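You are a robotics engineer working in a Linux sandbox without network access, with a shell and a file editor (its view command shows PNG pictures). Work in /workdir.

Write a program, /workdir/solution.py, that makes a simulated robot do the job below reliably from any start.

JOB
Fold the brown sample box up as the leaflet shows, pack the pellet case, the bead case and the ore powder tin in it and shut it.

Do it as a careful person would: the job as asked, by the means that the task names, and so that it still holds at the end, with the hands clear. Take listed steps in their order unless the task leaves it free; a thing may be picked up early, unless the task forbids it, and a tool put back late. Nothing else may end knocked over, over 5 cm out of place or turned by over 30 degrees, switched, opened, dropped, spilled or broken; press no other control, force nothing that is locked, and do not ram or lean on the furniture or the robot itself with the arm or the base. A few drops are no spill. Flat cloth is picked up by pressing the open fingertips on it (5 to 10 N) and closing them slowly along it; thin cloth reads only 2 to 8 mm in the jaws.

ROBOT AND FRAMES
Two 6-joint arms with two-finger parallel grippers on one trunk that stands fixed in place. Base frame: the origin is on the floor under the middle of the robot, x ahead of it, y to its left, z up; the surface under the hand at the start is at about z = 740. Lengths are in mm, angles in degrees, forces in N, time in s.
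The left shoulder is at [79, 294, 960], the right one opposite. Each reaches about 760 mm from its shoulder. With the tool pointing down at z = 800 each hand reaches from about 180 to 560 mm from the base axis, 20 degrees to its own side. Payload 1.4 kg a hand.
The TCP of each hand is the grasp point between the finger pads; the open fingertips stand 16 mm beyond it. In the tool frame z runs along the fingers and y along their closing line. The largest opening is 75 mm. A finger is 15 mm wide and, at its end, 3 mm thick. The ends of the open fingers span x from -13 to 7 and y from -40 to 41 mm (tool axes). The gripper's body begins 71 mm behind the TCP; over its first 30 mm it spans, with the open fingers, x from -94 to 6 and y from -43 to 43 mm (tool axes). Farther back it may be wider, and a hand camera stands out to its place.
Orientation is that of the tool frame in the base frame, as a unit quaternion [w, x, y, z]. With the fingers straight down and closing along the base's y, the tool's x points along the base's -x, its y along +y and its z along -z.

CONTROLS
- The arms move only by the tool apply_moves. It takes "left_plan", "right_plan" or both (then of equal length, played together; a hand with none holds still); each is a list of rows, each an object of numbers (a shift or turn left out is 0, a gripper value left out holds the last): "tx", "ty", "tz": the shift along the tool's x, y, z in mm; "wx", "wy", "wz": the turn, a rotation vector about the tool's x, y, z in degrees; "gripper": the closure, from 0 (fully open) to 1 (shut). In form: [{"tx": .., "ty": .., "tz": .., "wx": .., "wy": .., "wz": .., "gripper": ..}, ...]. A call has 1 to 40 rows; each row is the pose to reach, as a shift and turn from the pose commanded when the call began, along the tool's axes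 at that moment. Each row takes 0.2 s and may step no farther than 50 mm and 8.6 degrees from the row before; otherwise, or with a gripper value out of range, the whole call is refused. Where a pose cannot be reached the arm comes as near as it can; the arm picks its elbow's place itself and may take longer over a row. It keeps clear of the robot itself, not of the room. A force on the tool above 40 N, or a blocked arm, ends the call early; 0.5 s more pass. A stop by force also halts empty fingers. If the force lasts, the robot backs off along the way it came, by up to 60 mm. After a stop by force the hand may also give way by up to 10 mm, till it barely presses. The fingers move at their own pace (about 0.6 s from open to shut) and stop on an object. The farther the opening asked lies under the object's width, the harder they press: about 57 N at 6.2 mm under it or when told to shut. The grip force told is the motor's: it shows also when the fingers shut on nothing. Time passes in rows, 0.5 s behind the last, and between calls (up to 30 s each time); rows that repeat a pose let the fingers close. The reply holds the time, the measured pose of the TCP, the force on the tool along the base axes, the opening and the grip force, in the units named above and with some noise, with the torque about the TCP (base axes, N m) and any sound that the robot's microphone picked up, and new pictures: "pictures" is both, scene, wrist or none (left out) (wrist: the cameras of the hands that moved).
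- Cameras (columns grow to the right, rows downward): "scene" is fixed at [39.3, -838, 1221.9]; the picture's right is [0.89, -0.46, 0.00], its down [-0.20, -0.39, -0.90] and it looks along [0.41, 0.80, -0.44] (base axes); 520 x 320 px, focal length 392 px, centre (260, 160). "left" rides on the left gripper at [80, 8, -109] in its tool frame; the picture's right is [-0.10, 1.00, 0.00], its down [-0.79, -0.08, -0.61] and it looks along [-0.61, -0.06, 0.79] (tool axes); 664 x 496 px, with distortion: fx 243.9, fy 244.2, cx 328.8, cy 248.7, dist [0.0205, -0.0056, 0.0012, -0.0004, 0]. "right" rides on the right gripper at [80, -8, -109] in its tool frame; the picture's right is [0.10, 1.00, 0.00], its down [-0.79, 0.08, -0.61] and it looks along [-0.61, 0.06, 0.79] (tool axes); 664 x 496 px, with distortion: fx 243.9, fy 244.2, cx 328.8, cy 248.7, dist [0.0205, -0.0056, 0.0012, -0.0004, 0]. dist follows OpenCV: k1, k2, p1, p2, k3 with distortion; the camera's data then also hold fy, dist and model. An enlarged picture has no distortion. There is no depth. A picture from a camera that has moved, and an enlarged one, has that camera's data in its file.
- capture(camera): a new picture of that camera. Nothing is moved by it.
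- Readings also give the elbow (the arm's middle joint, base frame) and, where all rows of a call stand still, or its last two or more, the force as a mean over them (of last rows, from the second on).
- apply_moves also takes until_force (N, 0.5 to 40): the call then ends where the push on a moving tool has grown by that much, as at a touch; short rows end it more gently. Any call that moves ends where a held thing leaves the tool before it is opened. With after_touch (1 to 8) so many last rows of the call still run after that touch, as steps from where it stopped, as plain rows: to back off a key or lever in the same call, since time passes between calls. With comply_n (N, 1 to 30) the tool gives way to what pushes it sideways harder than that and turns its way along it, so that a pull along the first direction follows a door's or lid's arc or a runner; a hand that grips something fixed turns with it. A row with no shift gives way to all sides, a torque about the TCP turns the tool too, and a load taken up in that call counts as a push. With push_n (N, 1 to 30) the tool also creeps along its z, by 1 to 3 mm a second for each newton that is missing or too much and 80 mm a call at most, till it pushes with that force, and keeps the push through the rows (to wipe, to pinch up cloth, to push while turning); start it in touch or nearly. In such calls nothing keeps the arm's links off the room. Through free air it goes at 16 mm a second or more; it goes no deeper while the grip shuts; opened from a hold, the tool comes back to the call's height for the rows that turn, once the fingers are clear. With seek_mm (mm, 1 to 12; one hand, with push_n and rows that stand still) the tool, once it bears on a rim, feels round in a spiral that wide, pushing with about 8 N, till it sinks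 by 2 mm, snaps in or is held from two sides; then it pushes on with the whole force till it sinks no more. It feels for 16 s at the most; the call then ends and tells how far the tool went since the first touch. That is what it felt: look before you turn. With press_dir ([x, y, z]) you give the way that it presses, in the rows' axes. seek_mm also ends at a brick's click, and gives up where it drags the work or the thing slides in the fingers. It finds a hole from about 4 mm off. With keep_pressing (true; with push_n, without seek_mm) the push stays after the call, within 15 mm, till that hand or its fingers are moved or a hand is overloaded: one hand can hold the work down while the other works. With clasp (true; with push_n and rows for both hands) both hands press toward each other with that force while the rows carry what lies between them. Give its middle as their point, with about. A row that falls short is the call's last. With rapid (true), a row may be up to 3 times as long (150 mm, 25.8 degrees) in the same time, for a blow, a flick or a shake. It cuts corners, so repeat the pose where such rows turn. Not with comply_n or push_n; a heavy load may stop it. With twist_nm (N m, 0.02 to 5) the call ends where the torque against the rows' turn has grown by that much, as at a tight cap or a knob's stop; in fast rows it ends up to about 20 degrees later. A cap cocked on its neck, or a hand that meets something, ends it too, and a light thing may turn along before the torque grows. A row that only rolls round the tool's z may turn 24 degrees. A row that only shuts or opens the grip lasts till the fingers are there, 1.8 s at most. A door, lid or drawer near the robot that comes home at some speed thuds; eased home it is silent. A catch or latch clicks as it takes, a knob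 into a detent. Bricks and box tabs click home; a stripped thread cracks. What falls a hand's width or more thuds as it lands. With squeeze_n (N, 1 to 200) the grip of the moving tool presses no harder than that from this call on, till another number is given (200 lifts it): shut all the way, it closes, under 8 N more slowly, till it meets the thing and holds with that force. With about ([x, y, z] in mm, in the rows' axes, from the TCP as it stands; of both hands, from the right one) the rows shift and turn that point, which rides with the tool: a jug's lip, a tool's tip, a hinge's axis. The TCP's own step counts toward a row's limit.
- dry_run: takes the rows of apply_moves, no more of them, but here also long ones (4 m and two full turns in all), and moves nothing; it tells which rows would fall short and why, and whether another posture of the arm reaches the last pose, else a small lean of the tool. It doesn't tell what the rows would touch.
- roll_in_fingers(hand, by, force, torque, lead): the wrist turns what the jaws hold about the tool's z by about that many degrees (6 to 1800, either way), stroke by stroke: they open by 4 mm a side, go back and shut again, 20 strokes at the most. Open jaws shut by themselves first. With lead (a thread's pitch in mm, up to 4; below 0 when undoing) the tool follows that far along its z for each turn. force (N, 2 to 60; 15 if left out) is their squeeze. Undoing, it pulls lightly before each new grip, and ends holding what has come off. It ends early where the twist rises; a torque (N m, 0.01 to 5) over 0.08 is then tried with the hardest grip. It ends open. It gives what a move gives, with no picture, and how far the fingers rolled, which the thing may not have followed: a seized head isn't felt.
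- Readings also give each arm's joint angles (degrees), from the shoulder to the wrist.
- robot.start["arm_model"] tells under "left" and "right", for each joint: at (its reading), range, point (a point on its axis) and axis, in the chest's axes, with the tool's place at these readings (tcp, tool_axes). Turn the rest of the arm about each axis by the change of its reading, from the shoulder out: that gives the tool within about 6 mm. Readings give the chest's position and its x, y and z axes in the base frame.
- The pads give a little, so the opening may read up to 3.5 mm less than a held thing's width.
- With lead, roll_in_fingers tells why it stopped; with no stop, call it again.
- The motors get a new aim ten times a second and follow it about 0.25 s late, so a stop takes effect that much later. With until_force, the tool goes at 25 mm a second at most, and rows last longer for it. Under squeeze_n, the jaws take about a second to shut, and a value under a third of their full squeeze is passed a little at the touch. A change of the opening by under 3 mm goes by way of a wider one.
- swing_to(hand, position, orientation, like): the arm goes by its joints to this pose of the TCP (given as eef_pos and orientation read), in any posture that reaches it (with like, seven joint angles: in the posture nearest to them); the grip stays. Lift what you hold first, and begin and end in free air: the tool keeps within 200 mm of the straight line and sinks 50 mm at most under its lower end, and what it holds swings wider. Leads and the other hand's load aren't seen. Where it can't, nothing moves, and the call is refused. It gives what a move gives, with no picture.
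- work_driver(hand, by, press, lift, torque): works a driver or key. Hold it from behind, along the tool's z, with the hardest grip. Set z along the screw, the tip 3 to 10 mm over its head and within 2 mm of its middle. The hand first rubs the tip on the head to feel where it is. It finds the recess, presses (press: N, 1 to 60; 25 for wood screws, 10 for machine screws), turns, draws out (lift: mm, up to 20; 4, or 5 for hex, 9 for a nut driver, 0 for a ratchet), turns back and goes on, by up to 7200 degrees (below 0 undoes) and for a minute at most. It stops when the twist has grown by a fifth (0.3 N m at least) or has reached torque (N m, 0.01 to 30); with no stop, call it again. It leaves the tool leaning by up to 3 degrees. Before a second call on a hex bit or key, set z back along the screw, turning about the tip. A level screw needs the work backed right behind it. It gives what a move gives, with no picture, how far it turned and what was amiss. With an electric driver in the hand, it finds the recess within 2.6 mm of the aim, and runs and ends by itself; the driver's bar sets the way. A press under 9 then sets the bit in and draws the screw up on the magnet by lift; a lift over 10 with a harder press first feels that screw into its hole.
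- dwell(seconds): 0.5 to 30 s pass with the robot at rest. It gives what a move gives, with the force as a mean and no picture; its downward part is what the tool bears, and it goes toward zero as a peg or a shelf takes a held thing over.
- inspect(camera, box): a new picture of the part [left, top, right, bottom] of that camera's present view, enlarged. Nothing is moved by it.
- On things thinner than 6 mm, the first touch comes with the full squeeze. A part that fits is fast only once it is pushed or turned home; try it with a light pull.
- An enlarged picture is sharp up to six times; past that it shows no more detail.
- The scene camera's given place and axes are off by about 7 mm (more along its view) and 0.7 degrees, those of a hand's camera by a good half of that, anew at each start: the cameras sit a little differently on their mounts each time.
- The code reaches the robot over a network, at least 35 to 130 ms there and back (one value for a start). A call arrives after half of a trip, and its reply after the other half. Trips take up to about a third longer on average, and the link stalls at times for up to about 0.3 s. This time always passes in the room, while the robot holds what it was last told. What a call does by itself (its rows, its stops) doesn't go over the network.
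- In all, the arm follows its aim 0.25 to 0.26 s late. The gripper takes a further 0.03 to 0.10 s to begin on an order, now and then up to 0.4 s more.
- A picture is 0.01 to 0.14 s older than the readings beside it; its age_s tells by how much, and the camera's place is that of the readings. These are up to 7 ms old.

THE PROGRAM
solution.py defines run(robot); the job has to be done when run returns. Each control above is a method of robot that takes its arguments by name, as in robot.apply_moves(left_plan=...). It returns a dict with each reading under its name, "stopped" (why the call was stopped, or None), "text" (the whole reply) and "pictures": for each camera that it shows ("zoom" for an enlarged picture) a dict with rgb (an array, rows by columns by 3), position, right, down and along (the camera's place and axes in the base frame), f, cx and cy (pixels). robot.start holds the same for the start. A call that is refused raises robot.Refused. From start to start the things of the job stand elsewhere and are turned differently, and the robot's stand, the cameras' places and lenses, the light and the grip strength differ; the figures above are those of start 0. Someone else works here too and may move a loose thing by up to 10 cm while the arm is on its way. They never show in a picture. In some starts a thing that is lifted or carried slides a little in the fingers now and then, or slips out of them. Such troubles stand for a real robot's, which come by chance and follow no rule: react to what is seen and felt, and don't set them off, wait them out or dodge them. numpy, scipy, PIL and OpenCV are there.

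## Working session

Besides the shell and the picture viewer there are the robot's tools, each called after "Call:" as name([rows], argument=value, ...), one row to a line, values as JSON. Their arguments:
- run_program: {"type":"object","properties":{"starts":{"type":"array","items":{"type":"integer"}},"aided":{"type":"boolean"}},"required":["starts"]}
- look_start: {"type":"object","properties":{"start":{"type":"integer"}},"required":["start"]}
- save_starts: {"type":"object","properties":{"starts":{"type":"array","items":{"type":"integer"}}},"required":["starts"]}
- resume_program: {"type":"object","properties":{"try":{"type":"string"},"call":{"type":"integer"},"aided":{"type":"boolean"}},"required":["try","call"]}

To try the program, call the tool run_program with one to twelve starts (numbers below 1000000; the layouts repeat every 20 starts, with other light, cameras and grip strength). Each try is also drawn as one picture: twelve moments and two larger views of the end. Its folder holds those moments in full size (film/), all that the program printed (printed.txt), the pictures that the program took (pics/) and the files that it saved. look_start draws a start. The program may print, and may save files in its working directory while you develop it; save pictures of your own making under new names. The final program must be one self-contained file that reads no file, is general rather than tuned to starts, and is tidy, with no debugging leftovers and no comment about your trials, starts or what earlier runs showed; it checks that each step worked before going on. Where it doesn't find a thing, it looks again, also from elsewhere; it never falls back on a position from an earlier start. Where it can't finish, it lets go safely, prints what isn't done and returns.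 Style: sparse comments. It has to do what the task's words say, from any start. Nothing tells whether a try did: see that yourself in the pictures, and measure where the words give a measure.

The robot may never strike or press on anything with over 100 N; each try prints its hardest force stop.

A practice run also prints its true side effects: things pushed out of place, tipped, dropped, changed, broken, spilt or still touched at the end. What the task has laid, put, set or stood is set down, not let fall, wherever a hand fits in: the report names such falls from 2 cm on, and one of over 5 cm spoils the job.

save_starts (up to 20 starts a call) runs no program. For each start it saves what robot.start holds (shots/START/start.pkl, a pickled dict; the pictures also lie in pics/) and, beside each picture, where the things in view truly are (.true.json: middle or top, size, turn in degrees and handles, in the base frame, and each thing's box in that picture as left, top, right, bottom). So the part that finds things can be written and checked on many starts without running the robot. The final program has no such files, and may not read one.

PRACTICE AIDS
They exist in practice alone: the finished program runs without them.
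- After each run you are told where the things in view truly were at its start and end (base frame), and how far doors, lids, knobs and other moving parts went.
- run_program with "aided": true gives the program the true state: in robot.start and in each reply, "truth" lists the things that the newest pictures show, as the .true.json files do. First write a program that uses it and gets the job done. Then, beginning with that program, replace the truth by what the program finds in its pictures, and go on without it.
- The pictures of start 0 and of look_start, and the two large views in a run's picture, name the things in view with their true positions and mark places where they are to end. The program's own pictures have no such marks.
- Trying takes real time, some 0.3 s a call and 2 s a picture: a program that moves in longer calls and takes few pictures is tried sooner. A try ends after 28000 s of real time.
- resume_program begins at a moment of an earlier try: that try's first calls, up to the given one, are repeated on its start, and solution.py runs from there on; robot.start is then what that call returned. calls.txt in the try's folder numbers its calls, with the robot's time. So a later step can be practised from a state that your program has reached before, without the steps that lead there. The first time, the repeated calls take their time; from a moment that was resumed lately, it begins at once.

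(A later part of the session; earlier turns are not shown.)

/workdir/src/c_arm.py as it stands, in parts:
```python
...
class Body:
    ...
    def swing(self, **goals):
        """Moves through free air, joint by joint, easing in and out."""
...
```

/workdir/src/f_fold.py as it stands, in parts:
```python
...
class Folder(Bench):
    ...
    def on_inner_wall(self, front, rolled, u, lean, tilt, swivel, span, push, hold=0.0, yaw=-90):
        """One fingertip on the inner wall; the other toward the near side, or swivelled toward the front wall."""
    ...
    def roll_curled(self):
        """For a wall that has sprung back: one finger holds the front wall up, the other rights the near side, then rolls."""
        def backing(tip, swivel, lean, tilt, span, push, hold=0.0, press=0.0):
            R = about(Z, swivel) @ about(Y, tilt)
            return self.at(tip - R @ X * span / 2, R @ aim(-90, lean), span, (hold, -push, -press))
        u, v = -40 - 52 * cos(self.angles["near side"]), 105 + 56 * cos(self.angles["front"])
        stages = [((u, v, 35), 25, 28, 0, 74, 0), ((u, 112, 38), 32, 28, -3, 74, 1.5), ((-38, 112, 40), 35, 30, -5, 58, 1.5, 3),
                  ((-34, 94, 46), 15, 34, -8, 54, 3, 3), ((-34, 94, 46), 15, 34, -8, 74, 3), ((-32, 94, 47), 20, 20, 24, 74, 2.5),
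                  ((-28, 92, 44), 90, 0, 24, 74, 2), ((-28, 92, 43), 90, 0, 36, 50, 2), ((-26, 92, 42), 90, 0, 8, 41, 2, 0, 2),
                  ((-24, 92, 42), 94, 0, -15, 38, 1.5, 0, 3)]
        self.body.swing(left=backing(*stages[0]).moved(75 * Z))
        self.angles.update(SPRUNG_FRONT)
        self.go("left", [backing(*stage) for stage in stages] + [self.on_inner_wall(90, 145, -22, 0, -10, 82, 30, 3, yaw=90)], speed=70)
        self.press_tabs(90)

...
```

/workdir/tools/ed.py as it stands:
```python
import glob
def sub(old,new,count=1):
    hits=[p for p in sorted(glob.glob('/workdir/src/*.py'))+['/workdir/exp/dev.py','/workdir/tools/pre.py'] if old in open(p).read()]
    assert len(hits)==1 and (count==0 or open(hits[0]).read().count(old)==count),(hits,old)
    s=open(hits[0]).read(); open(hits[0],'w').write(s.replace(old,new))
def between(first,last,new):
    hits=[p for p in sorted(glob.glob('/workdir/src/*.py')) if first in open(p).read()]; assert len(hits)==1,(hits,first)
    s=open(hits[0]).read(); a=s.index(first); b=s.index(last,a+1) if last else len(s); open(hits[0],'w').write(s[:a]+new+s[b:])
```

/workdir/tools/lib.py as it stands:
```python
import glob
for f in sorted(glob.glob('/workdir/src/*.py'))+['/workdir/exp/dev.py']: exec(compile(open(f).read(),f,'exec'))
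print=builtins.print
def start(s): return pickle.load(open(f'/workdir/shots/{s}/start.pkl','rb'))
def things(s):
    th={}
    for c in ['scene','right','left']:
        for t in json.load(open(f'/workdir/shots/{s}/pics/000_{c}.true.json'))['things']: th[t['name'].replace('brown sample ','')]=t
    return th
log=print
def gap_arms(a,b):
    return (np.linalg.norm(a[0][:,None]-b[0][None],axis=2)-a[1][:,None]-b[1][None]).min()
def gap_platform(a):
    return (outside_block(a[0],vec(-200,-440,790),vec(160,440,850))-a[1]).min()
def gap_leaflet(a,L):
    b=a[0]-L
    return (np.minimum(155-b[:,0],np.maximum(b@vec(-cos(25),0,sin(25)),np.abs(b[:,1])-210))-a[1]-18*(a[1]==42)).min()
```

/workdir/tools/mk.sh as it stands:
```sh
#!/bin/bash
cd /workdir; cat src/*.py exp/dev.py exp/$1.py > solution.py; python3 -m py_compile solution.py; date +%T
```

```bash
cd /workdir && PYTHONPATH=tools python3 - <<'E'
from ed import *
between('        stages = [((u, v, 35), 25','        self.body.swing(left=backing','''        stages = [((u, v, 31), 25, 28, 0, 74, 0), ((u, 112, 33), 32, 28, 0, 74, 1.5), ((-38, 112, 34), 35, 30, 0, 58, 1.5, 3),
                  ((-34, 94, 37), 15, 36, 0, 54, 3, 3), ((-34, 94, 35), 15, 36, 0, 74, 3), ((-32, 94, 35), 20, 24, 32, 74, 2.5),
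                  ((-28, 93, 33), 90, 0, 30, 74, 2), ((-28, 93, 33), 90, 0, 42, 56, 2), ((-26, 93, 32), 90, 0, 12, 41, 2, 0, 2),
                  ((-24, 93, 30), 94, 0, -6, 38, 1, 0, 3)]
''')
sub('self.on_inner_wall(90, 145, -22, 0, -10, 82, 30, 3, yaw=90)','self.on_inner_wall(90, 140, -22, 0, 0, 82, 36, 4, yaw=90)')
E
tools/mk.sh a
```

```text
09:54:46
```

Call:
resume_program(try="067_start43", call=240, aided=true)

```text
start 43: the program ran to its end; ended at 524 s after 55 calls; force stops 0; side effects: none; picture: runs/076_start43/film.png
truly, at the start (base frame, mm): brown sample box middle [512.0, -112.0, 741.0], turned 178.0 degrees; pellet case middle [517.0, 240.0, 749.0], turned 109.0 degrees; brown sample box inside top [512.0, -113.0, 743.0], turned 178.0 degrees; bead case middle [412.0, 196.0, 749.0], turned 153.0 degrees; ore powder tin middle [668.0, 239.0, 749.0], turned 126.0 degrees; brown sample box right side middle [402.0, -108.0, 741.0], turned to -0.0 degrees (shut 90.0, open 0.0); brown sample box right back ear middle [398.0, -223.0, 741.0], turned to 0.0 degrees (shut 90.0, open 0.0); brown sample box right front ear middle [405.0, 7.0, 741.0], turned to -0.0 degrees (shut 90.0, open 0.0); brown sample box inner wall middle [518.0, 63.0, 741.0], turned to -0.0 degrees (shut 90.0, open 0.0); brown sample box back wall middle [508.0, -227.0, 741.0], turned to -0.0 degrees (shut 90.0, open 0.0); brown sample box wall top middle [517.0, 34.0, 741.0], turned to -0.0 degrees (shut 90.0, open 0.0); brown sample box right lid wing middle [405.0, -338.0, 741.0], turned to 0.0 degrees (shut 90.0, open 0.0); brown sample box front wall middle [516.0, 4.0, 741.0], turned to -0.0 degrees (shut 90.0, open 0.0); brown sample box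 lid middle [505.0, -338.0, 741.0], turned to 0.0 degrees (shut 90.0, open 0.0); brown sample box left side middle [623.0, -115.0, 741.0], turned to -0.0 degrees (shut 90.0, open 0.0); brown sample box left back ear middle [619.0, -230.0, 741.0], turned to 0.0 degrees (shut 90.0, open 0.0)
truly, at the end (base frame, mm): brown sample box middle [376.0, -85.0, 741.0], turned -169.0 degrees; pellet case middle [517.0, 240.0, 749.0], turned 109.0 degrees; brown sample box inside top [376.0, -86.0, 743.0], turned -169.0 degrees; bead case middle [412.0, 196.0, 749.0], turned 153.0 degrees; ore powder tin middle [668.0, 239.0, 749.0], turned 126.0 degrees; brown sample box left side middle [466.0, -68.0, 767.0], turned to 73.9 degrees (shut 90.0, open 0.0); brown sample box left back ear middle [458.0, -167.0, 775.0], turned to 69.5 degrees (shut 90.0, open 0.0); brown sample box inner wall middle [355.0, 23.0, 810.0], turned to 68.6 degrees (shut 90.0, open 0.0); brown sample box wall top middle [353.0, 37.0, 786.0], turned to 7.4 degrees (shut 90.0, open 0.0); brown sample box left front ear middle [421.0, 18.0, 775.0], turned to 77.3 degrees (shut 90.0, open 0.0); brown sample box front wall middle [356.0, 19.0, 762.0], turned to 51.7 degrees (shut 90.0, open 0.0); brown sample box right front ear middle [293.0, -6.0, 776.0], turned to 75.9 degrees (shut 90.0, open 0.0); brown sample box back wall middle [398.0, -198.0, 742.0], turned to 0.1 degrees (shut 90.0, open 0.0); brown sample box right back ear middle [328.0, -183.0, 776.0], turned to 87.5 degrees (shut 90.0, open 0.0); brown sample box right side middle [285.0, -102.0, 767.0], turned to 70.1 degrees (shut 90.0, open 0.0); brown sample box left lid wing middle [518.0, -292.0, 742.0], turned to 1.4 degrees (shut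 90.0, open 0.0)
truly, parts that move: brown sample box right side turns from 90 (shut) to 0 (open) degrees: -0 at the start, -0 to 92.1 on the way, 70.1 at the end; brown sample box right back ear turns from 90 (shut) to 0 (open) degrees: 0 at the start, 0 to 88 on the way, 87.5 at the end; brown sample box right front ear turns from 90 (shut) to 0 (open) degrees: -0 at the start, -0 to 117.8 on the way, 75.9 at the end; brown sample box inner wall turns from 90 (shut) to 0 (open) degrees: -0 at the start, -0 to 120.4 on the way, 68.6 at the end; brown sample box back wall turns from 90 (shut) to 0 (open) degrees: -0 at the start, -0 to 6.3 on the way, 0.1 at the end; brown sample box wall top turns from 90 (shut) to 0 (open) degrees: -0 at the start, -7.1 to 54.4 on the way, 7.4 at the end; brown sample box right lid wing turns from 90 (shut) to 0 (open) degrees: 0 at the start, 0 to 0 on the way, 0 at the end; brown sample box front wall turns from 90 (shut) to 0 (open) degrees: -0 at the start, -0 to 90.5 on the way, 51.7 at the end
```

```bash
cd /workdir && grep -E "roll_|press_t|PEEK|fold_front:|PRINT" runs/076_start43/all.txt | cut -c1-130 | sed -n 11,40p
```

```text
#258 t474 roll_curled:1333 l [-58.9  84.9  39.2] e [ 1.2 -2.1  2.2] r1 F [ 3. -4. -3.] w 54.6 g 2 ft [-2.  3.  2.]
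   PEEK box 381,-71,3 t1 front=90 top=49 inner=31 FS=91 FFE=90 FBE=69 NS=92 NFE=90 NBE=88
#260 t475 roll_curled:1333 l [-68.5  83.8  36.3] e [ 1.2 -0.6  1.3] r1 F [-0. -3.  0.] w 73.6 g 0 ft [-0.  4. -1.]
   PEEK box 381,-71,3 t0 front=90 top=49 inner=31 FS=90 FFE=90 FBE=69 NS=87 NFE=91 NBE=88
#262 t477 roll_curled:1333 l [-68.9  83.4  58.8] e [-7.4  0.2  4.2] r1 F [ 1. -2.  1.] w 73.5 g 0 ft [-5.  4.  2.]
   PEEK box 381,-71,3 t0 front=90 top=49 inner=31 FS=90 FFE=90 FBE=69 NS=87 NFE=91 NBE=88
#264 t480 roll_curled:1333 l [-33.2  60.9  51.5] e [-5.2 -0.  -0. ] r1 F [ 1. -2. -2.] w 73.6 g 0 ft [ 0.  1. -1.]
   PEEK box 381,-71,3 t0 front=84 top=49 inner=32 FS=90 FFE=89 FBE=69 NS=81 NFE=88 NBE=88
#267 t483 roll_curled:1333 l [-36.4  80.9  44.7] e [-8.4  8.7 -7. ] r3 F [ 2. -4.  2.] w 57.4 g 12 ft [-1.  3. -2.]
   PEEK box 382,-75,4 t0 front=54 top=39 inner=68 FS=91 FFE=88 FBE=69 NS=79 NFE=81 NBE=88
#269 t485 roll_curled:1333 l [-34.   70.1  37.5] e [-8.  -2.9  1.2] r2 F [ 1. -1. -3.] w 49.9 g 56 ft [-4.  4.  2.]
   PEEK box 382,-75,3 t0 front=76 top=-7 inner=120 FS=91 FFE=89 FBE=69 NS=90 NFE=111 NBE=88
#271 t487 roll_curled:1333 l [-32.1  59.7  52.7] e [ -9.4 -14.5  24.7] r8 F [ -1.   3. -17.] w 50.5 g 59 ft [-4.  8.  8.]
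   PEEK box 383,-76,3 t6 front=82 top=-5 inner=118 back=6 FS=90 FFE=89 FBE=69 NS=92 NFE=118 NBE=88
#273 t488 roll_curled:1333 l [-35.7  63.4  40.6] e [-11.2  -9.9  14.4] r7 F [ 1.  5. -7.] w 50.5 g 59 ft [ 1. -2.  5.]
   PEEK box 381,-76,4 t2 front=83 top=-6 inner=117 back=2 FS=91 FFE=89 FBE=69 NS=92 NFE=118 NBE=88
#275 t489 press_tabs:1340 l [-36.2  60.6  36.5] e [-15.  -19.3  17.4] r10 F [  2.   2. -10.] w 50.5 g 60 ft [-2. -0.  8.]
#276 t491 press_tabs:1341 l [-37.   61.1  35.9] e [-17.5 -20.1  19.8] r10 F [ 2.  2. -6.] w 50.5 g 59 ft [-2. -1.  5.]
#277 t493 press_tabs:1342 l [-26.6  65.    4.2] e [ -7.1 -16.2 -11.8] r5 F [ 1.  3. -9.] w 52.0 g 6 ft [-2. -1.  8.]
#278 t495 press_tabs:1343 l [-26.9  67.7   4.1] e [ -7.5 -13.5 -12. ] r4 F [1. 3. 3.] w 51.9 g 6 ft [-1. -1. -1.]
#279 t497 press_tabs:1340 l [-25.5  71.8   5.1] e [ -4.4  -8.1 -14.1] r3 F [ 1.  2. -3.] w 52.0 g 7 ft [ 1. -2.  3.]
#280 t499 press_tabs:1341 l [-28.7  68.2   6.4] e [ -9.3 -13.   -9.7] r7 F [1. 2. 4.] w 44.2 g 55 ft [ 0. -3. -2.]
#281 t501 press_tabs:1342 l [-26.5  68.3   1.9] e [ -7.1 -12.9 -14.2] r7 F [ 1.  2. -8.] w 46.4 g 11 ft [-3.  1. 10.]
#282 t504 press_tabs:1343 l [-27.8  69.2   3. ] e [ -8.4 -12.  -13.1] r7 F [1. 2. 4.] w 46.4 g 11 ft [ 0. -2. -2.]
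#283 t505 press_tabs:1340 l [-27.6  72.2   4.3] e [ -6.5  -7.7 -14.8] r6 F [ 1.  2. -4.] w 46.5 g 12 ft [ 1. -1.  4.]
#284 t508 press_tabs:1341 l [-30.1  70.6   5. ] e [-10.7 -10.6 -11.1] r7 F [2. 2. 4.] w 44.5 g 48 ft [-2. -2. -2.]
#285 t510 press_tabs:1342 l [-28.6  70.2   1.8] e [ -9.1 -11.  -14.3] r7 F [ 1.  2. -8.] w 46.0 g 8 ft [-4.  2. 11.]
#286 t512 press_tabs:1343 l [-29.7  71.7   3.7] e [-10.3  -9.5 -12.4] r6 F [1. 2. 4.] w 46.4 g 10 ft [-1. -1. -2.]
#287 t513 press_tabs:1347 l [-29.7  71.7   3.7] e [-10.3  -9.5 -12.4] r6 F [1. 2. 4.] w 46.4 g 10 ft [-2. -0. -2.]
#292 t523 fold_front:1375 l [ -9.4  60.4 143.9] e [ 0.6  0.4 -6.1] r1 F [ 0. -0.  4.] w 0.0 g 8 ft [-0.  1. -0.]
```

```bash
cd /workdir && PYTHONPATH=tools python3 - <<'E'
from ed import *
between('        stages = [((u, v, 31), 25','        self.body.swing(left=backing','''        stages = [((u, v, 32), 25, 28, 0, 74, 0), ((u, 112, 35), 32, 28, 0, 74, 1.5), ((-38, 112, 37), 35, 30, -3, 58, 1.5, 3),
                  ((-34, 94, 41), 15, 36, -4, 54, 3, 3), ((-34, 94, 41), 15, 36, -4, 74, 3), ((-32, 94, 42), 20, 24, 30, 74, 3),
                  ((-28, 93, 42), 90, 0, 34, 74, 3), ((-28, 93, 42), 90, 0, 44, 58, 3), ((-26, 93, 38), 90, 0, 18, 43, 2.5, 0, 2),
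                  ((-24, 93, 34), 94, 0, -5, 39, 1.5, 0, 3)]
''')
E
tools/mk.sh a
```

```text
09:58:02
```

Call:
resume_program(try="067_start43", call=240, aided=true)

```text
start 43: the program ran to its end; ended at 506 s after 46 calls; force stops 0; side effects: none; picture: runs/077_start43/film.png
truly, at the start (base frame, mm): brown sample box middle [512.0, -112.0, 741.0], turned 178.0 degrees; pellet case middle [517.0, 240.0, 749.0], turned 109.0 degrees; brown sample box inside top [512.0, -113.0, 743.0], turned 178.0 degrees; bead case middle [412.0, 196.0, 749.0], turned 153.0 degrees; ore powder tin middle [668.0, 239.0, 749.0], turned 126.0 degrees; brown sample box right side middle [402.0, -108.0, 741.0], turned to -0.0 degrees (shut 90.0, open 0.0); brown sample box right back ear middle [398.0, -223.0, 741.0], turned to 0.0 degrees (shut 90.0, open 0.0); brown sample box right front ear middle [405.0, 7.0, 741.0], turned to -0.0 degrees (shut 90.0, open 0.0); brown sample box inner wall middle [518.0, 63.0, 741.0], turned to -0.0 degrees (shut 90.0, open 0.0); brown sample box back wall middle [508.0, -227.0, 741.0], turned to -0.0 degrees (shut 90.0, open 0.0); brown sample box wall top middle [517.0, 34.0, 741.0], turned to -0.0 degrees (shut 90.0, open 0.0); brown sample box right lid wing middle [405.0, -338.0, 741.0], turned to 0.0 degrees (shut 90.0, open 0.0); brown sample box front wall middle [516.0, 4.0, 741.0], turned to -0.0 degrees (shut 90.0, open 0.0); brown sample box lid middle [505.0, -338.0, 741.0], turned to 0.0 degrees (shut 90.0, open 0.0); brown sample box left side middle [623.0, -115.0, 741.0], turned to -0.0 degrees (shut 90.0, open 0.0); brown sample box left back ear middle [619.0, -230.0, 741.0], turned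 to 0.0 degrees (shut 90.0, open 0.0)
truly, at the end (base frame, mm): brown sample box middle [378.0, -70.0, 742.0], turned -176.0 degrees; pellet case middle [517.0, 240.0, 749.0], turned 109.0 degrees; brown sample box inside top [378.0, -72.0, 743.0], turned -176.0 degrees; bead case middle [412.0, 196.0, 749.0], turned 153.0 degrees; ore powder tin middle [668.0, 239.0, 749.0], turned 126.0 degrees; brown sample box left side middle [461.0, -64.0, 768.0], turned to 91.2 degrees (shut 90.0, open 0.0); brown sample box left back ear middle [440.0, -162.0, 768.0], turned to 69.1 degrees (shut 90.0, open 0.0); brown sample box wall top middle [372.0, 16.0, 795.0], turned to 79.9 degrees (shut 90.0, open 0.0); brown sample box inner wall middle [372.0, 12.0, 770.0], turned to 99.2 degrees (shut 90.0, open 0.0); brown sample box front wall middle [372.0, 19.0, 768.0], turned to 89.6 degrees (shut 90.0, open 0.0); brown sample box right front ear middle [317.0, 12.0, 769.0], turned to 89.6 degrees (shut 90.0, open 0.0); brown sample box back wall middle [386.0, -186.0, 742.0], turned to -0.1 degrees (shut 90.0, open 0.0); brown sample box right side middle [294.0, -76.0, 768.0], turned to 88.7 degrees (shut 90.0, open 0.0); brown sample box right back ear middle [329.0, -160.0, 769.0], turned to 87.8 degrees (shut 90.0, open 0.0); brown sample box left lid wing middle [494.0, -292.0, 742.0], turned to 0.5 degrees (shut 90.0, open 0.0); brown sample box lid middle [393.0, -296.0, 741.0], turned to 0.1 degrees (shut 90.0, open 0.0)
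truly, parts that move: brown sample box right side turns from 90 (shut) to 0 (open) degrees: -0 at the start, -0 to 91.9 on the way, 88.7 at the end; brown sample box right back ear turns from 90 (shut) to 0 (open) degrees: 0 at the start, 0 to 88 on the way, 87.8 at the end; brown sample box right front ear turns from 90 (shut) to 0 (open) degrees: -0 at the start, -0 to 95.7 on the way, 89.6 at the end; brown sample box inner wall turns from 90 (shut) to 0 (open) degrees: -0 at the start, -0 to 110.3 on the way, 99.2 at the end; brown sample box back wall turns from 90 (shut) to 0 (open) degrees: -0 at the start, -0.1 to 0.2 on the way, -0.1 at the end; brown sample box wall top turns from 90 (shut) to 0 (open) degrees: -0 at the start, -0 to 91.9 on the way, 79.9 at the end; brown sample box right lid wing turns from 90 (shut) to 0 (open) degrees: 0 at the start, 0 to 0 on the way, 0 at the end; brown sample box front wall turns from 90 (shut) to 0 (open) degrees: -0 at the start, -0 to 90.5 on the way, 89.6 at the end
The box is folded, packed and shut.
```

```bash
cd /workdir && grep -E "roll_|press_t|PEEK|fold_front:|PRINT" runs/077_start43/all.txt | cut -c1-130 | sed -n 17,36p
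```

```text
#264 t480 roll_curled:1333 l [-34.   59.4  64.2] e [-6.  -2.9  1.5] r1 F [ 1. -2. -0.] w 73.8 g 1 ft [-2.  3. -0.]
   PEEK box 381,-71,3 t0 front=90 top=49 inner=31 FS=90 FFE=90 FBE=69 NS=84 NFE=92 NBE=88
#266 t481 roll_curled:1333 l [-34.3  68.8  63.1] e [-6.3 -3.3  1. ] r1 F [ 1. -1.  2.] w 57.9 g 1 ft [ 2.  0. -2.]
   PEEK box 380,-72,3 t0 front=88 top=49 inner=31 FS=90 FFE=90 FBE=69 NS=81 NFE=93 NBE=88
#268 t483 roll_curled:1333 l [-31.1  68.4  51.4] e [-5.1 -4.2  6.8] r2 F [ 0. -2. -5.] w 42.9 g 0 ft [-5.  4.  3.]
   PEEK box 380,-72,3 t0 front=90 top=44 inner=49 FS=90 FFE=90 FBE=69 NS=82 NFE=96 NBE=88
#270 t485 roll_curled:1333 l [-29.2  67.9  46.3] e [-6.5 -5.8 14. ] r2 F [ 0. -0. -9.] w 39.0 g 1 ft [ 1. -1.  6.]
   PEEK box 380,-72,3 t0 front=90 top=46 inner=70 FS=90 FFE=90 FBE=69 NS=84 NFE=94 NBE=88
#272 t486 roll_curled:1333 l [-30.1  71.9  40.3] e [-5.6 -1.3 14.2] r1 F [ 1.  3. -5.] w 36.1 g 0 ft [-1. -2.  6.]
   PEEK box 380,-72,3 t0 front=90 top=48 inner=79 FS=90 FBE=69 NS=84 NFE=92 NBE=88
#275 t489 press_tabs:1340 l [-20.7  76.3  12.5] e [ 0.4 -3.6 -6.7] r1 F [-0.  1. -4.] w 30.1 g 1 ft [-1. -1.  4.]
#276 t490 press_tabs:1341 l [-26.9  82.4  12. ] e [-7.4  1.2 -4. ] r6 F [ 1. -1.  1.] w 8.8 g 59 ft [-3. -0.  1.]
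#277 t492 press_tabs:1342 l [-26.2  82.1   8.7] e [-6.7  0.9 -7.4] r4 F [  1.  -0. -13.] w 10.9 g 11 ft [-4.  3. 13.]
#278 t495 press_tabs:1343 l [-23.6  83.4   8.5] e [-4.1  2.2 -7.6] r2 F [ 0. -0.  1.] w 29.7 g 0 ft [-3.  1. -0.]
#279 t496 press_tabs:1347 l [-23.5  83.6   8.1] e [-4.   2.4 -8. ] r2 F [ 0. -0.  1.] w 43.6 g 0 ft [-2.  0.  0.]
#283 t504 fold_front:1375 l [ -7.6  59.1 145.9] e [ 2.4 -0.9 -4.1] r1 F [-0. -0.  4.] w 0.0 g 16 ft [-0. -1. -2.]
#285 t505 fold_front:1381 l [391.8 -86.3   1.8] e [ 13.8 -16.3  -2.2]  s0.97 d1.0 FBE=87(69)
PRINT The box is folded, packed and shut.
   #286 run:1815 PEEK box 378,-70,4 t0 front=90 top=80 inner=99 FS=91 FBE=69 NS=89 NFE=90 NBE=88
```

```bash
cd /workdir && cat src/g_pack.py
```

```text
SLOTS = {"pellet case": (-36, 31, 0), "bead case": (0, -36, 0), "ore powder tin": (36, 31, 0)}
PLATFORM = vec(-200, -470, 760), vec(190, 470, 880)  # the robot's own, with the margin that it keeps


def outside_block(points, low, high):
    return np.linalg.norm(np.maximum(np.maximum(low - points, points - high), 0), axis=1)


class Packer(Folder):
    def rear_gaps(self, points):
        """How far the points are from the leaflet and from the wall behind it."""
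        behind = points - self.leaflet
        leaflet = np.maximum(behind @ vec(-cos(LEAFLET_LEAN), 0, sin(LEAFLET_LEAN)), np.abs(behind[:, 1]) - LEAFLET_WIDTH / 2)
        return np.minimum(leaflet - 5, LEAFLET_DEPTH - behind[:, 0])

    def gaps(self, points, but):
        """How far the points are from anything but the table and one case."""
        gaps = [outside_block(points, *PLATFORM), self.rear_gaps(points),
                outside_block(points, vec(0, GRID[self.table][:, 1].max() + 30, 0), vec(2000, 2000, TABLE + 50))]
        for name, place in self.cases.items():
            if name != but:
                aside = np.linalg.norm(points[:, :2] - place[:2], axis=1) - (32 if CASES[name][2] else 26)
                gaps.append(np.maximum(aside, points[:, 2] - TABLE - CASE_HEIGHT - CARD))
        for bounds, T in zip(BOUNDS, folded(self.angles).values()):
            local = apply(inverse(self.box @ T), points)
            beyond = np.maximum((local[:, :2] @ bounds[:, :2].T + bounds[:, 2]).max(1), 0)
            gaps.append(np.hypot(beyond, local[:, 2] - CARD / 2) + 8 * (T[2, 2] > 0.99))
        return np.min(gaps, axis=0)

    def room(self, way, but):
        centres, radii = way.balls()
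        return (self.gaps(centres, but) - radii).min()

    def bearing(self, place):
        """A place's distance and heading from the left arm's base."""
        away = place[:2] - self.arms["left"].chain.points[0][:2]
        return np.linalg.norm(away), np.degrees(np.arctan2(away[1], away[0]))

    def over_case(self, place, height, yaw, lean, width):
        x, y = place[:2] + max(0, lean - 18) / 6 * vec(cos(yaw), sin(yaw))
        return over_table(x, y, height + CARD * self.in_box(place, 85), yaw, lean, width)

    def in_box(self, place, within):
        return np.abs(apply(inverse(self.box), (place[0], place[1], TABLE)) + 4 * Y).max() < within

    def hand_yaw(self, name, place, lean, width, lying=False):
        """The best yaw for the left hand at a case's place, or None."""
        arm, outward = self.arms["left"], self.bearing(place)[1]

        def merit(yaw):
            skew = abs((yaw - place[2] + 45) % 90 - 45) if lying and CASES[name][2] else 0
            gap = self.room(self.over_case(place, 6, yaw, lean, width), name)
            return min(gap, 14) - skew / 2 - abs(yaw - outward) / 25 if gap > 0 and skew < lean - 10 else -np.inf

        def reaches(yaw, height):
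            q, miss = arm.joints_for(self.over_case(place, height, yaw, lean, width).T, vec(-outward, 50, 70, 60, 90, yaw - outward))
            return miss < 1 + height / 20 and self.rear_gaps(arm.chain.forward(q)[1][3:5]).min() > 70
        for value, yaw in sorted(((merit(yaw), yaw) for yaw in outward + np.arange(-104, 105, 4)), reverse=True):
            if value > -np.inf and reaches(yaw, 6) and reaches(yaw, 90):
                return yaw
        return None

    def plan_carry(self, name, spots, leans):
        """The first of the spots to which the case can be taken: the spot, the hand's lean and its yaws here and there."""
        for lean in leans:
            here = self.hand_yaw(name, self.cases[name], lean, OPEN, lying=True)
            for spot in spots if here is not None else ():
                there = self.hand_yaw(name, spot, lean, 64)
                if there is not None:
                    return spot, lean, here, there
        return None

    def on_case(self, name, place):
        """The waypoint with the shut fingertips on a case's lid."""
        distance, heading = self.bearing(place)
        lean = np.interp(distance, (450, 620, 660, 710), (20, 38, 42, 52))
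        ways = [Way(pose(R, (*place[:2], TABLE + CASE_HEIGHT + CARD * self.in_box(place, 85))), 0)
                for R in (aim(heading, lean), aim(heading, lean + 8, heading - 50), aim(-90, 22, 180))]
        return max(ways, key=lambda way: min(5, self.room(way, name)) - round(self.arms["left"].reach(way.T)[1]))

    def draw_near(self, name, spots):
        """Slides a case to one of the spots, with the fingertips pressed on its lid."""
        here = vec(*self.cases[name][:2], TABLE)
        spot = max(spots, key=lambda spot: min(34, self.gaps(np.linspace(here, spot, 7)[1:] + 9 * Z, name).min()))
        first, last, pull = self.on_case(name, here), self.on_case(name, spot), 2 * unit(spot - here) - 5 * Z
        self.go("left", [first.moved(10 * Z), first.moved(force=-5 * Z), first.moved(force=pull), last.moved(force=pull),
                         last.moved(force=-3 * Z), last.moved(10 * Z), last.moved(72 * Z)])
        self.locate(name, [self.body.look("left")])

    def bring(self, name, spots):
        """Takes a case to one of the spots, if need be by way of a place within easy reach."""
        for _ in range(6):
            direct, expected = self.plan_carry(name, spots, (18, 30)), self.cases[name]
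            handy = [spot for spot in self.free_spots(name, 540, 60 - 3 * self.attempt) if np.linalg.norm((spot - expected)[:2]) > 30][:60]
            handy = spots if self.locked and self.in_box(expected, 85) else handy
            if not direct and not handy:
                raise Trouble(f"there is no room for the {name}")
            plan = direct or self.plan_carry(name, handy, (30, 40, 48))
            hover = self.over_case(expected, 90, plan[2], plan[1], OPEN) if plan else self.on_case(name, expected).moved(72 * Z)
            self.travel(hover)
            self.locate(name, [self.body.look("left")])
            if np.linalg.norm((self.cases[name] - expected)[:2]) < 10:
                if apart(self.arms["left"].way.T, hover.T)[0] > 6:
                    self.travel(hover)
                if plan:
                    self.carry(name, *plan)
                else:
                    self.draw_near(name, handy)
                if direct:
                    return
        raise Trouble(f"the hand does not get at the {name}")

    def carry(self, name, spot, lean, here, there):
        place = self.cases[name]
        self.go("left", [self.over_case(place, height, here, lean, OPEN) for height in (35, 6)])
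        self.go("left", self.arms["left"].way.moved(width=0), hold=3, squeeze_n=30)
        self.check_grip("left", name, 42, 71)
        ends = [self.over_case(end, 0, yaw, lean, 0) for end, yaw in ((place, here), (spot, there))]
        corners = [way.T[:2, 3] for way in (ends[0], *map(self.short_of_leaflet, ends), ends[1])]
        covered = np.r_[0, np.cumsum(np.linalg.norm(np.diff(corners, axis=0), axis=1) + 1e-3)]
        route = []
        for share in np.linspace(0, 1, int(max(covered[-1] / 36, abs(there - here) / 10)) + 2):
            x, y = (np.interp(share * covered[-1], covered, values) for values in np.transpose(corners))
            route.append(over_table(x, y, 76 if self.in_box((x, y), 185) else 34, here + share * (there - here), lean, 0))
        self.carrying = True
        self.go("left", route, speed=95)
        self.carrying = self.arms["left"].width > 42
        self.check_grip("left", name, 42, 71)
        down = self.over_case(spot, 5, there, lean, 0)
        self.go("left", [down.moved(12 * Z), down.moved(5 * Z), down.moved(force=-2 * Z)], hold=1)
        self.carrying = False
        opened = down.moved(2 * Z, min(OPEN, self.arms["left"].width + 14))
        self.go("left", [opened, opened, opened.moved(90 * Z)])
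        self.locate(name, [self.body.look("left")])

    def free_spots(self, name, farthest, room):
        """Places on the table with that much room, within that reach of the left arm, the nearest to the case first."""
        spots = GRID[::3, ::3][ndimage.distance_transform_edt(self.table)[::3, ::3] * CELL > 38]
        away = np.linalg.norm((spots - self.arms["left"].chain.points[0])[:, :2], axis=1)
        free = (away > 230) & (away < farthest) & (self.gaps(spots + 9 * Z, name) > room)
        cost = np.linalg.norm(spots[:, :2] - self.cases[name][:2], axis=1) + 3 * np.maximum(away - 490, 0)
        return [spots[k] for k in cost.argsort() if free[k]]

    def clear_room(self):
        """Moves aside the cases that lie where the blank is to be folded, and draws the blank there."""
        nearest, farthest, y = self.place("far side")
        goal = on_table(((nearest + farthest) / 2, y, 0))

        def in_the_way(place, margin=0):
            def gap(box):
                return -cv2.pointPolygonTest(np.float32(OUTLINE), apply(inverse(box), (place[0], place[1], TABLE))[:2], True)
            u, v = place[:2] - goal[:2, 3]
            swept = min(gap(blend(self.box, goal, share)) for share in (0.25, 0.5, 0.75))
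            return swept < 30 + margin or gap(goal) < 52 + margin or (abs(u - 20) < 75 + margin and v < 292 + margin)
        for name in 2 * list(CASES):
            if in_the_way(self.cases[name]):
                self.bring(name, [spot for spot in self.free_spots(name, 620, 46) if spot[1] > y and not in_the_way(spot, 8)][:30])
        self.travel(PARKED["left"])
        self.settle(nearest, farthest, y)

    def pack(self):
        for name in 3 * list(SLOTS):
            if not self.in_box(self.cases[name], 47):
                self.settle(*self.place("back"), slack=15)
                self.bring(name, [apply(self.box, SLOTS[name])])
                self.travel(self.vantage("left"))
                self.observe("left")
        view = self.body.look("left")
        for name in CASES:
            self.locate(name, [view])
            if not self.in_box(self.cases[name], 47):
                raise Trouble(f"the {name} does not lie in the box")


def run(robot):
    job = Packer(robot)
    steps = {"finding the things": job.look_round, "making room": job.clear_room, "measuring the blank": job.look_closely,
             "raising the sides": job.raise_sides, "folding the ears in": job.fold_ears, "locking the front wall": job.fold_front,
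             "raising the wings and flap": job.raise_lid_rim, "raising the back wall": job.raise_back,
             "packing the cases": job.pack, "shutting the lid": job.shut_lid}
    for done, (title, step) in enumerate(steps.items()):
        for job.attempt in range(6):
            try:
                step()
                break
            except (Trouble, ValueError) as trouble:
                print(f"While {title}: {trouble}.")
                job.let_go()
        else:
            print("Not done:", ", ".join(list(steps)[done:]))
            return
    print("The box is folded, packed and shut.")
```

```bash
cd /workdir && timeout 550 python3 tools/pre.py layouts 2>&1 | cut -c1-200 | tail -30
```

```text
Traceback (most recent call last):
  File "/workdir/tools/pre.py", line 79, in <module>
    for s in eval(f'[{a[0]}]'):
             ~~~~^^^^^^^^^^^^^
  File "<string>", line 1, in <module>
NameError: name 'layouts' is not defined
```

```bash
cd /workdir && ls && wc -l src/*.py && cat tools/mk.sh && cp -r src src_077 && ls runs | tail -5
```

```text
__pycache__
bak
exp
pics
runs
shots
solution.py
src
src_065
src_066
src_067
start0
tools
  114 src/a_geom.py
   52 src/b_view.py
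  238 src/c_arm.py
   49 src/cb_box.py
  202 src/d_calib.py
  166 src/dd_track.py
   85 src/de_table.py
  186 src/e_job.py
  397 src/f_fold.py
  194 src/g_pack.py
 1683 total
#!/bin/bash
cd /workdir; cat src/*.py exp/dev.py exp/$1.py > solution.py; python3 -m py_compile solution.py; date +%T
073_start43
074_start43
075_start43
076_start43
077_start43
```

```bash
cd /workdir && cat src/c_arm.py
```

```text
TABLE = 740.0
OPEN = 75.0
TIP = pose(p=(0, 0, 16))
MOUNT = {"left": pose(turn(np.radians((-28.45, -31.38, 91.78))), (80.0, 7.85, -109.3)),
         "right": pose(turn(np.radians((-30.57, -27.73, 81.11))), (80.2, -7.85, -109.7))}
STIFFNESS = np.radians(vec(80, 80, 80, 10, 10, 10))  # N m per degree
FRICTION = vec(0.24, 0.72, 0.45, 0.37, 0.31, 0.35)  # degrees by which a joint trails its command
ERROR_SPREAD = np.array([
    (1.0, 1.0, 1.0, 2.5, 2.5, 2.5),  # joint zeros
    (2.5, 2.5, 5.0, 0.3, 0.3, 0.3),  # camera mount
    (3.0, 3.0, 3.0, 0.8, 0.8, 0.01),  # arm base
    (0.01, 0.08, 0.2, 0.4, 0.4, 0.01),  # sag per N m
    (0.1, 0.03, 0.03, 0.05, 0.1, 0.1),  # backlash
    (1.0, 1.0, 1.0, 1.0, 1.0, 0.5)])  # gain in percent
ERROR_MEAN = np.zeros((6, 6))
ERROR_MEAN[3] = (0, 0.08, 0.2, 0.4, 0.4, 0)
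ERROR_MEAN[4] = (0.1, 0, 0, 0, 0.03, 0.05)

# Balls (x, y, z, radius) that cover one finger and the rest of the hand, in the tool frame.
FINGER_BALLS = np.array([(3, 0, 13, 3), (-3, 0, 13, 3), (2, 1, 4, 4), (-10, 1, 4, 4), (2, 2, -6, 4), (-19, 1, -6, 4),
                         (0, 4, -18, 6), (-15, 4, -18, 5), (-29, 2, -18, 4), (-2, 8, -32, 8), (-22, 7, -32, 7),
                         (-42, 4, -32, 6), (-5, 13, -49, 11), (-30, 12, -50, 11), (-60, 8, -48, 9), (-88, 8, -56, 9)], float)
HAND_BALLS = np.array([(x, y, -72, 15) for x in (-9, -34, -58, -83) for y in (-27, 0, 27)]
                      + [(-44, 0, z, 31) for z in (-100, -130, -160)] + [(-85, 0, -98, 16)]
                      + [(x, 0, -122, 7) for x in (0, 20, 40, 60)] + [(88, 0, -120, 24), (-44, 0, -195, 65)], float)


def nudge(x):
    return pose(turn(np.radians(x[3:6])), x[:3])


class Way:
    """A waypoint: the fingertips' pose, the opening, and the force (N) and moment (N m) to exert there."""

    def __init__(self, T, width=None, force=(0, 0, 0), moment=(0, 0, 0)):
        self.T, self.width, self.force, self.moment = T, width, vec(*force), vec(*moment)

    def toward(self, other, s):
        return Way(blend(self.T, other.T, s), self.width if other.width is None else other.width,
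                   self.force + s * (other.force - self.force), self.moment + s * (other.moment - self.moment))

    def moved(self, shift=(0, 0, 0), width=None, force=(0, 0, 0)):
        return Way(pose(p=shift) @ self.T, self.width if width is None else width, force)

    def balls(self):
        """Centres and radii of balls that cover the hand."""
        finger = FINGER_BALLS + (0, self.width / 2, 0, 0)
        balls = np.vstack([finger, finger * (1, -1, 1, 1), HAND_BALLS])
        return apply(self.T @ inverse(TIP), balls[:, :3]), balls[:, 3]


class Trouble(Exception):
    """A step has not worked."""


class Arm:
    """One arm: where its fingertips truly are, and what to command so that they get somewhere."""

    def __init__(self, start, hand):
        self.hand = hand
        self.chain = Chain(start, hand)
        self.errors = ERROR_MEAN.copy()
        self.sent = self.wanted = self.chain.at.copy()
        self.heading, self.checks = np.zeros(6), 10
        self.read(start)
        self.way = Way(self.tip(), self.width)

    def read(self, reply):
        self.q = read_joints(reply, self.hand)
        self.width = reply[self.hand + "_width"]
        self.grip_force = reply[self.hand + "_grasp_force"]

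    def weight_torque(self, q):
        T, points, axes = self.chain.forward(q)
        centres = np.array([points[0], (points[1] + points[2]) / 2, (points[2] + points[3]) / 2,
                            (points[3] + points[4]) / 2, points[5], apply(T, (-44, 0, -90))])
        weights = 0.00981 * vec(0, 1.4, 1.0, 0.45, 0.35, 0.6)
        beyond = np.triu(np.ones((6, 6))) * weights
        levers = beyond @ centres - beyond.sum(1)[:, None] * points
        return axes[:, 1] * levers[:, 0] - axes[:, 0] * levers[:, 1]

    def bend(self, q, heading, errors):
        middle = vec(20, 40, 80, 50, 90, 0)
        return errors[0] + errors[3] * self.weight_torque(q) - errors[4] * heading + errors[5] * (q - middle) / 100

    def stand(self, errors):
        shoulder = pose(p=self.chain.points[0])
        return shoulder @ nudge(errors[2]) @ inverse(shoulder)

    def tool(self, q, heading, errors):
        return self.stand(errors) @ self.chain.forward(q + self.bend(q, heading, errors))[0]

    def tip(self):
        lag = self.sent - self.q
        load = STIFFNESS * (lag - np.clip(lag, -FRICTION, FRICTION))
        return self.tool(self.q - self.errors[3] * load / 2, self.heading, self.errors) @ TIP

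    def mount(self, errors=None):
        return MOUNT[self.hand] @ nudge((self.errors if errors is None else errors)[1])

    def camera(self):
        return self.tip() @ inverse(TIP) @ self.mount()

    def joints_for(self, T, near):
        goal = inverse(self.stand(self.errors)) @ T @ inverse(TIP)
        bend = self.bend(near, np.zeros(6), self.errors)
        links, miss = self.chain.solve(goal, near + bend, bend)
        return links - self.bend(links - bend, np.zeros(6), self.errors), miss

    def reach(self, T):
        return min((self.joints_for(T, np.r_[self.wanted[:5], roll]) for roll in (-80, 0, 80)), key=lambda result: result[1])

    def command(self, q, way):
        """Joint command that brings the motors to q against friction and the force."""
        self.heading = np.clip(self.heading + (q - self.wanted) / 0.15, -1, 1)
        self.wanted = q
        T, points, axes = self.chain.forward(q)
        torque = np.cross(axes, (T @ TIP)[:3, 3] - points) @ way.force / 1000 + axes @ way.moment
        lead = torque * (1 / STIFFNESS + self.errors[3] / 2)
        lead /= max(1, np.abs(lead).max() / 9.5, abs(lead[1:4].sum()) / 17)  # more would count as a blocked arm
        low, high = self.chain.limits.T + [[0.5], [-0.5]]
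        forced_out = ((self.sent < low - 0.3) | (self.sent > high + 0.3)).any()
        command = np.clip(self.sent if forced_out else q + FRICTION * self.heading + lead, low, high)
        shift, angle = apart(self.chain.forward(self.sent)[0], self.chain.forward(command)[0])
        return self.sent + (command - self.sent) / max(1, shift / 46, angle / 8)

    def plan(self, rows):
        """The rows in the robot's terms, and the arm's command before them and after each."""
        origin, plan, states = inverse(self.chain.forward(self.sent)[0]), [], [(self.sent, self.wanted, self.way)]
        for q, way in rows:
            self.sent, self.way = self.command(q, way), way
            step = origin @ self.chain.forward(self.sent)[0]
            values = *step[:3, 3], *np.degrees(turn_of(step[:3, :3])), np.clip(1 - way.width / OPEN, 0, 1)
            plan.append(dict(zip(("tx", "ty", "tz", "wx", "wy", "wz", "gripper"), map(float, values))))
            states.append((self.sent, self.wanted, self.way))
        return plan, states

    def halt(self):
        """After a stop the robot's command lies near the measured pose."""
        self.sent = self.wanted = self.q
        self.way, self.checks = Way(self.tip(), self.way.width), 0.3

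    def recall(self):
        """In free air the readings show where the command lies."""
        surprise = self.q + FRICTION * self.heading - self.sent
        self.checks = 1 if (np.abs(surprise) > 2 * FRICTION + 1.2).any() else self.checks + 1
        self.sent = self.sent + surprise / min(self.checks, 20)


class Body:
    """Both arms, moved by the true poses of their fingertips."""

    def __init__(self, robot):
        self.robot = robot
        self.arms = {hand: Arm(robot.start, hand) for hand in HANDS}
        self.clicks = 0

    def send(self, rows, **options):
        """One call of the robot; gives why it was stopped, and the hand and row that fell short."""
        def rewind(row):
            for hand, (_, states) in planned.items():
                self.arms[hand].sent, self.arms[hand].wanted, self.arms[hand].way = states[row]
        planned = {hand: self.arms[hand].plan(some) for hand, some in rows.items()}
        try:
            reply = self.robot.apply_moves(**{hand + "_plan": plan for hand, (plan, _) in planned.items()}, **options)
        except self.robot.Refused:
            rewind(0)
            raise Trouble("a move was refused")
        for arm in self.arms.values():
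            arm.read(reply)
        self.clicks += "".join(re.findall("heard:.*", reply["text"])).count("click")
        short = re.search(r"(?P<hand>left|right) hand out of reach.*?rows? (?P<row>\d+)", reply["text"])
        if short:
            rewind(int(short["row"]))
        return reply["stopped"] or "", short

    def play(self, rows, **options):
        """rows: for each hand a list of (joint angles, waypoint). Goes on where a call has ended early for a harmless reason."""
        count = max(map(len, rows.values()))
        rows = {hand: some + some[-1:] * (count - len(some)) for hand, some in rows.items()}
        first = breaks = 0
        while first < count:
            stopped, short = self.send({hand: some[first:first + 40] for hand, some in rows.items()}, **options)
            for hand, arm in self.arms.items():
                if stopped or (short and hand == short["hand"]):
                    rows.setdefault(hand, [(arm.wanted, arm.way)] * count)
                    arm.halt()
            breaks += bool(stopped or short)
            if breaks > 5 or (stopped and "left the tool" not in stopped):
                raise Trouble("an arm was held up")
            first += int(re.search(r"\d+", stopped)[0]) - 1 if stopped else int(short["row"]) if short else 40

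    def move(self, speed=60, hold=0, **options):
        """Straight moves through the waypoints given as left= and right=, in step with each other."""
        paths = {hand: options.pop(hand) for hand in HANDS if hand in options}
        paths = {hand: path if isinstance(path, list) else [path] for hand, path in paths.items()}
        rows = {hand: [(self.arms[hand].wanted, self.arms[hand].way)] for hand in paths}
        for k in range(max(map(len, paths.values()))):
            legs = {hand: (rows[hand][-1][1], path[min(k, len(path) - 1)]) for hand, path in paths.items()}
            count = 1
            for a, b in legs.values():
                shift, angle = apart(a.T, b.T)
                count = max(count, shift / (0.2 * speed), angle / min(5, 0.1 * speed), np.linalg.norm(a.force - b.force) / 3)
            count = int(np.ceil(count))
            for hand, (a, b) in legs.items():
                for s in np.arange(1, count + 1) / count:
                    way = a.toward(b, s)
                    q, miss = self.arms[hand].joints_for(way.T, rows[hand][-1][0])
                    if miss > 16:
                        raise Trouble(f"the {hand} hand cannot reach {way.T[:3, 3].round()}")
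                    rows[hand].append((q, way))
        self.play({hand: some[1:] + some[-1:] * hold for hand, some in rows.items()}, **options)

    def swing(self, **goals):
        """Moves through free air, joint by joint, easing in and out."""
        rows = {}
        for hand, way in goals.items():
            arm = self.arms[hand]
            q, miss = arm.reach(way.T)
            if miss > 9:
                raise Trouble(f"the {hand} hand cannot reach {way.T[:3, 3].round()}")
            way = Way(way.T, arm.way.width if way.width is None else way.width)
            poses = [arm.chain.forward(arm.wanted + s * (q - arm.wanted))[0] for s in np.linspace(0, 1, 9)]
            shift, angle = 8 * np.max([apart(a, b) for a, b in zip(poses, poses[1:])], axis=0)
            count = int(max(shift / 21, angle / 4)) + 3
            eased = (1 - np.cos(np.pi * np.arange(1, count + 1) / count)) / 2
            rows[hand] = [(arm.wanted + s * (q - arm.wanted), way) for s in eased]
        self.play(rows)
        for hand in goals:
            self.arms[hand].recall()

    def look(self, hand):
        reply = self.robot.dwell(seconds=0.5)
        for arm in self.arms.values():
            arm.read(reply)
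        return View(self.robot.capture(camera=hand)["pictures"][hand], self.arms[hand])
```

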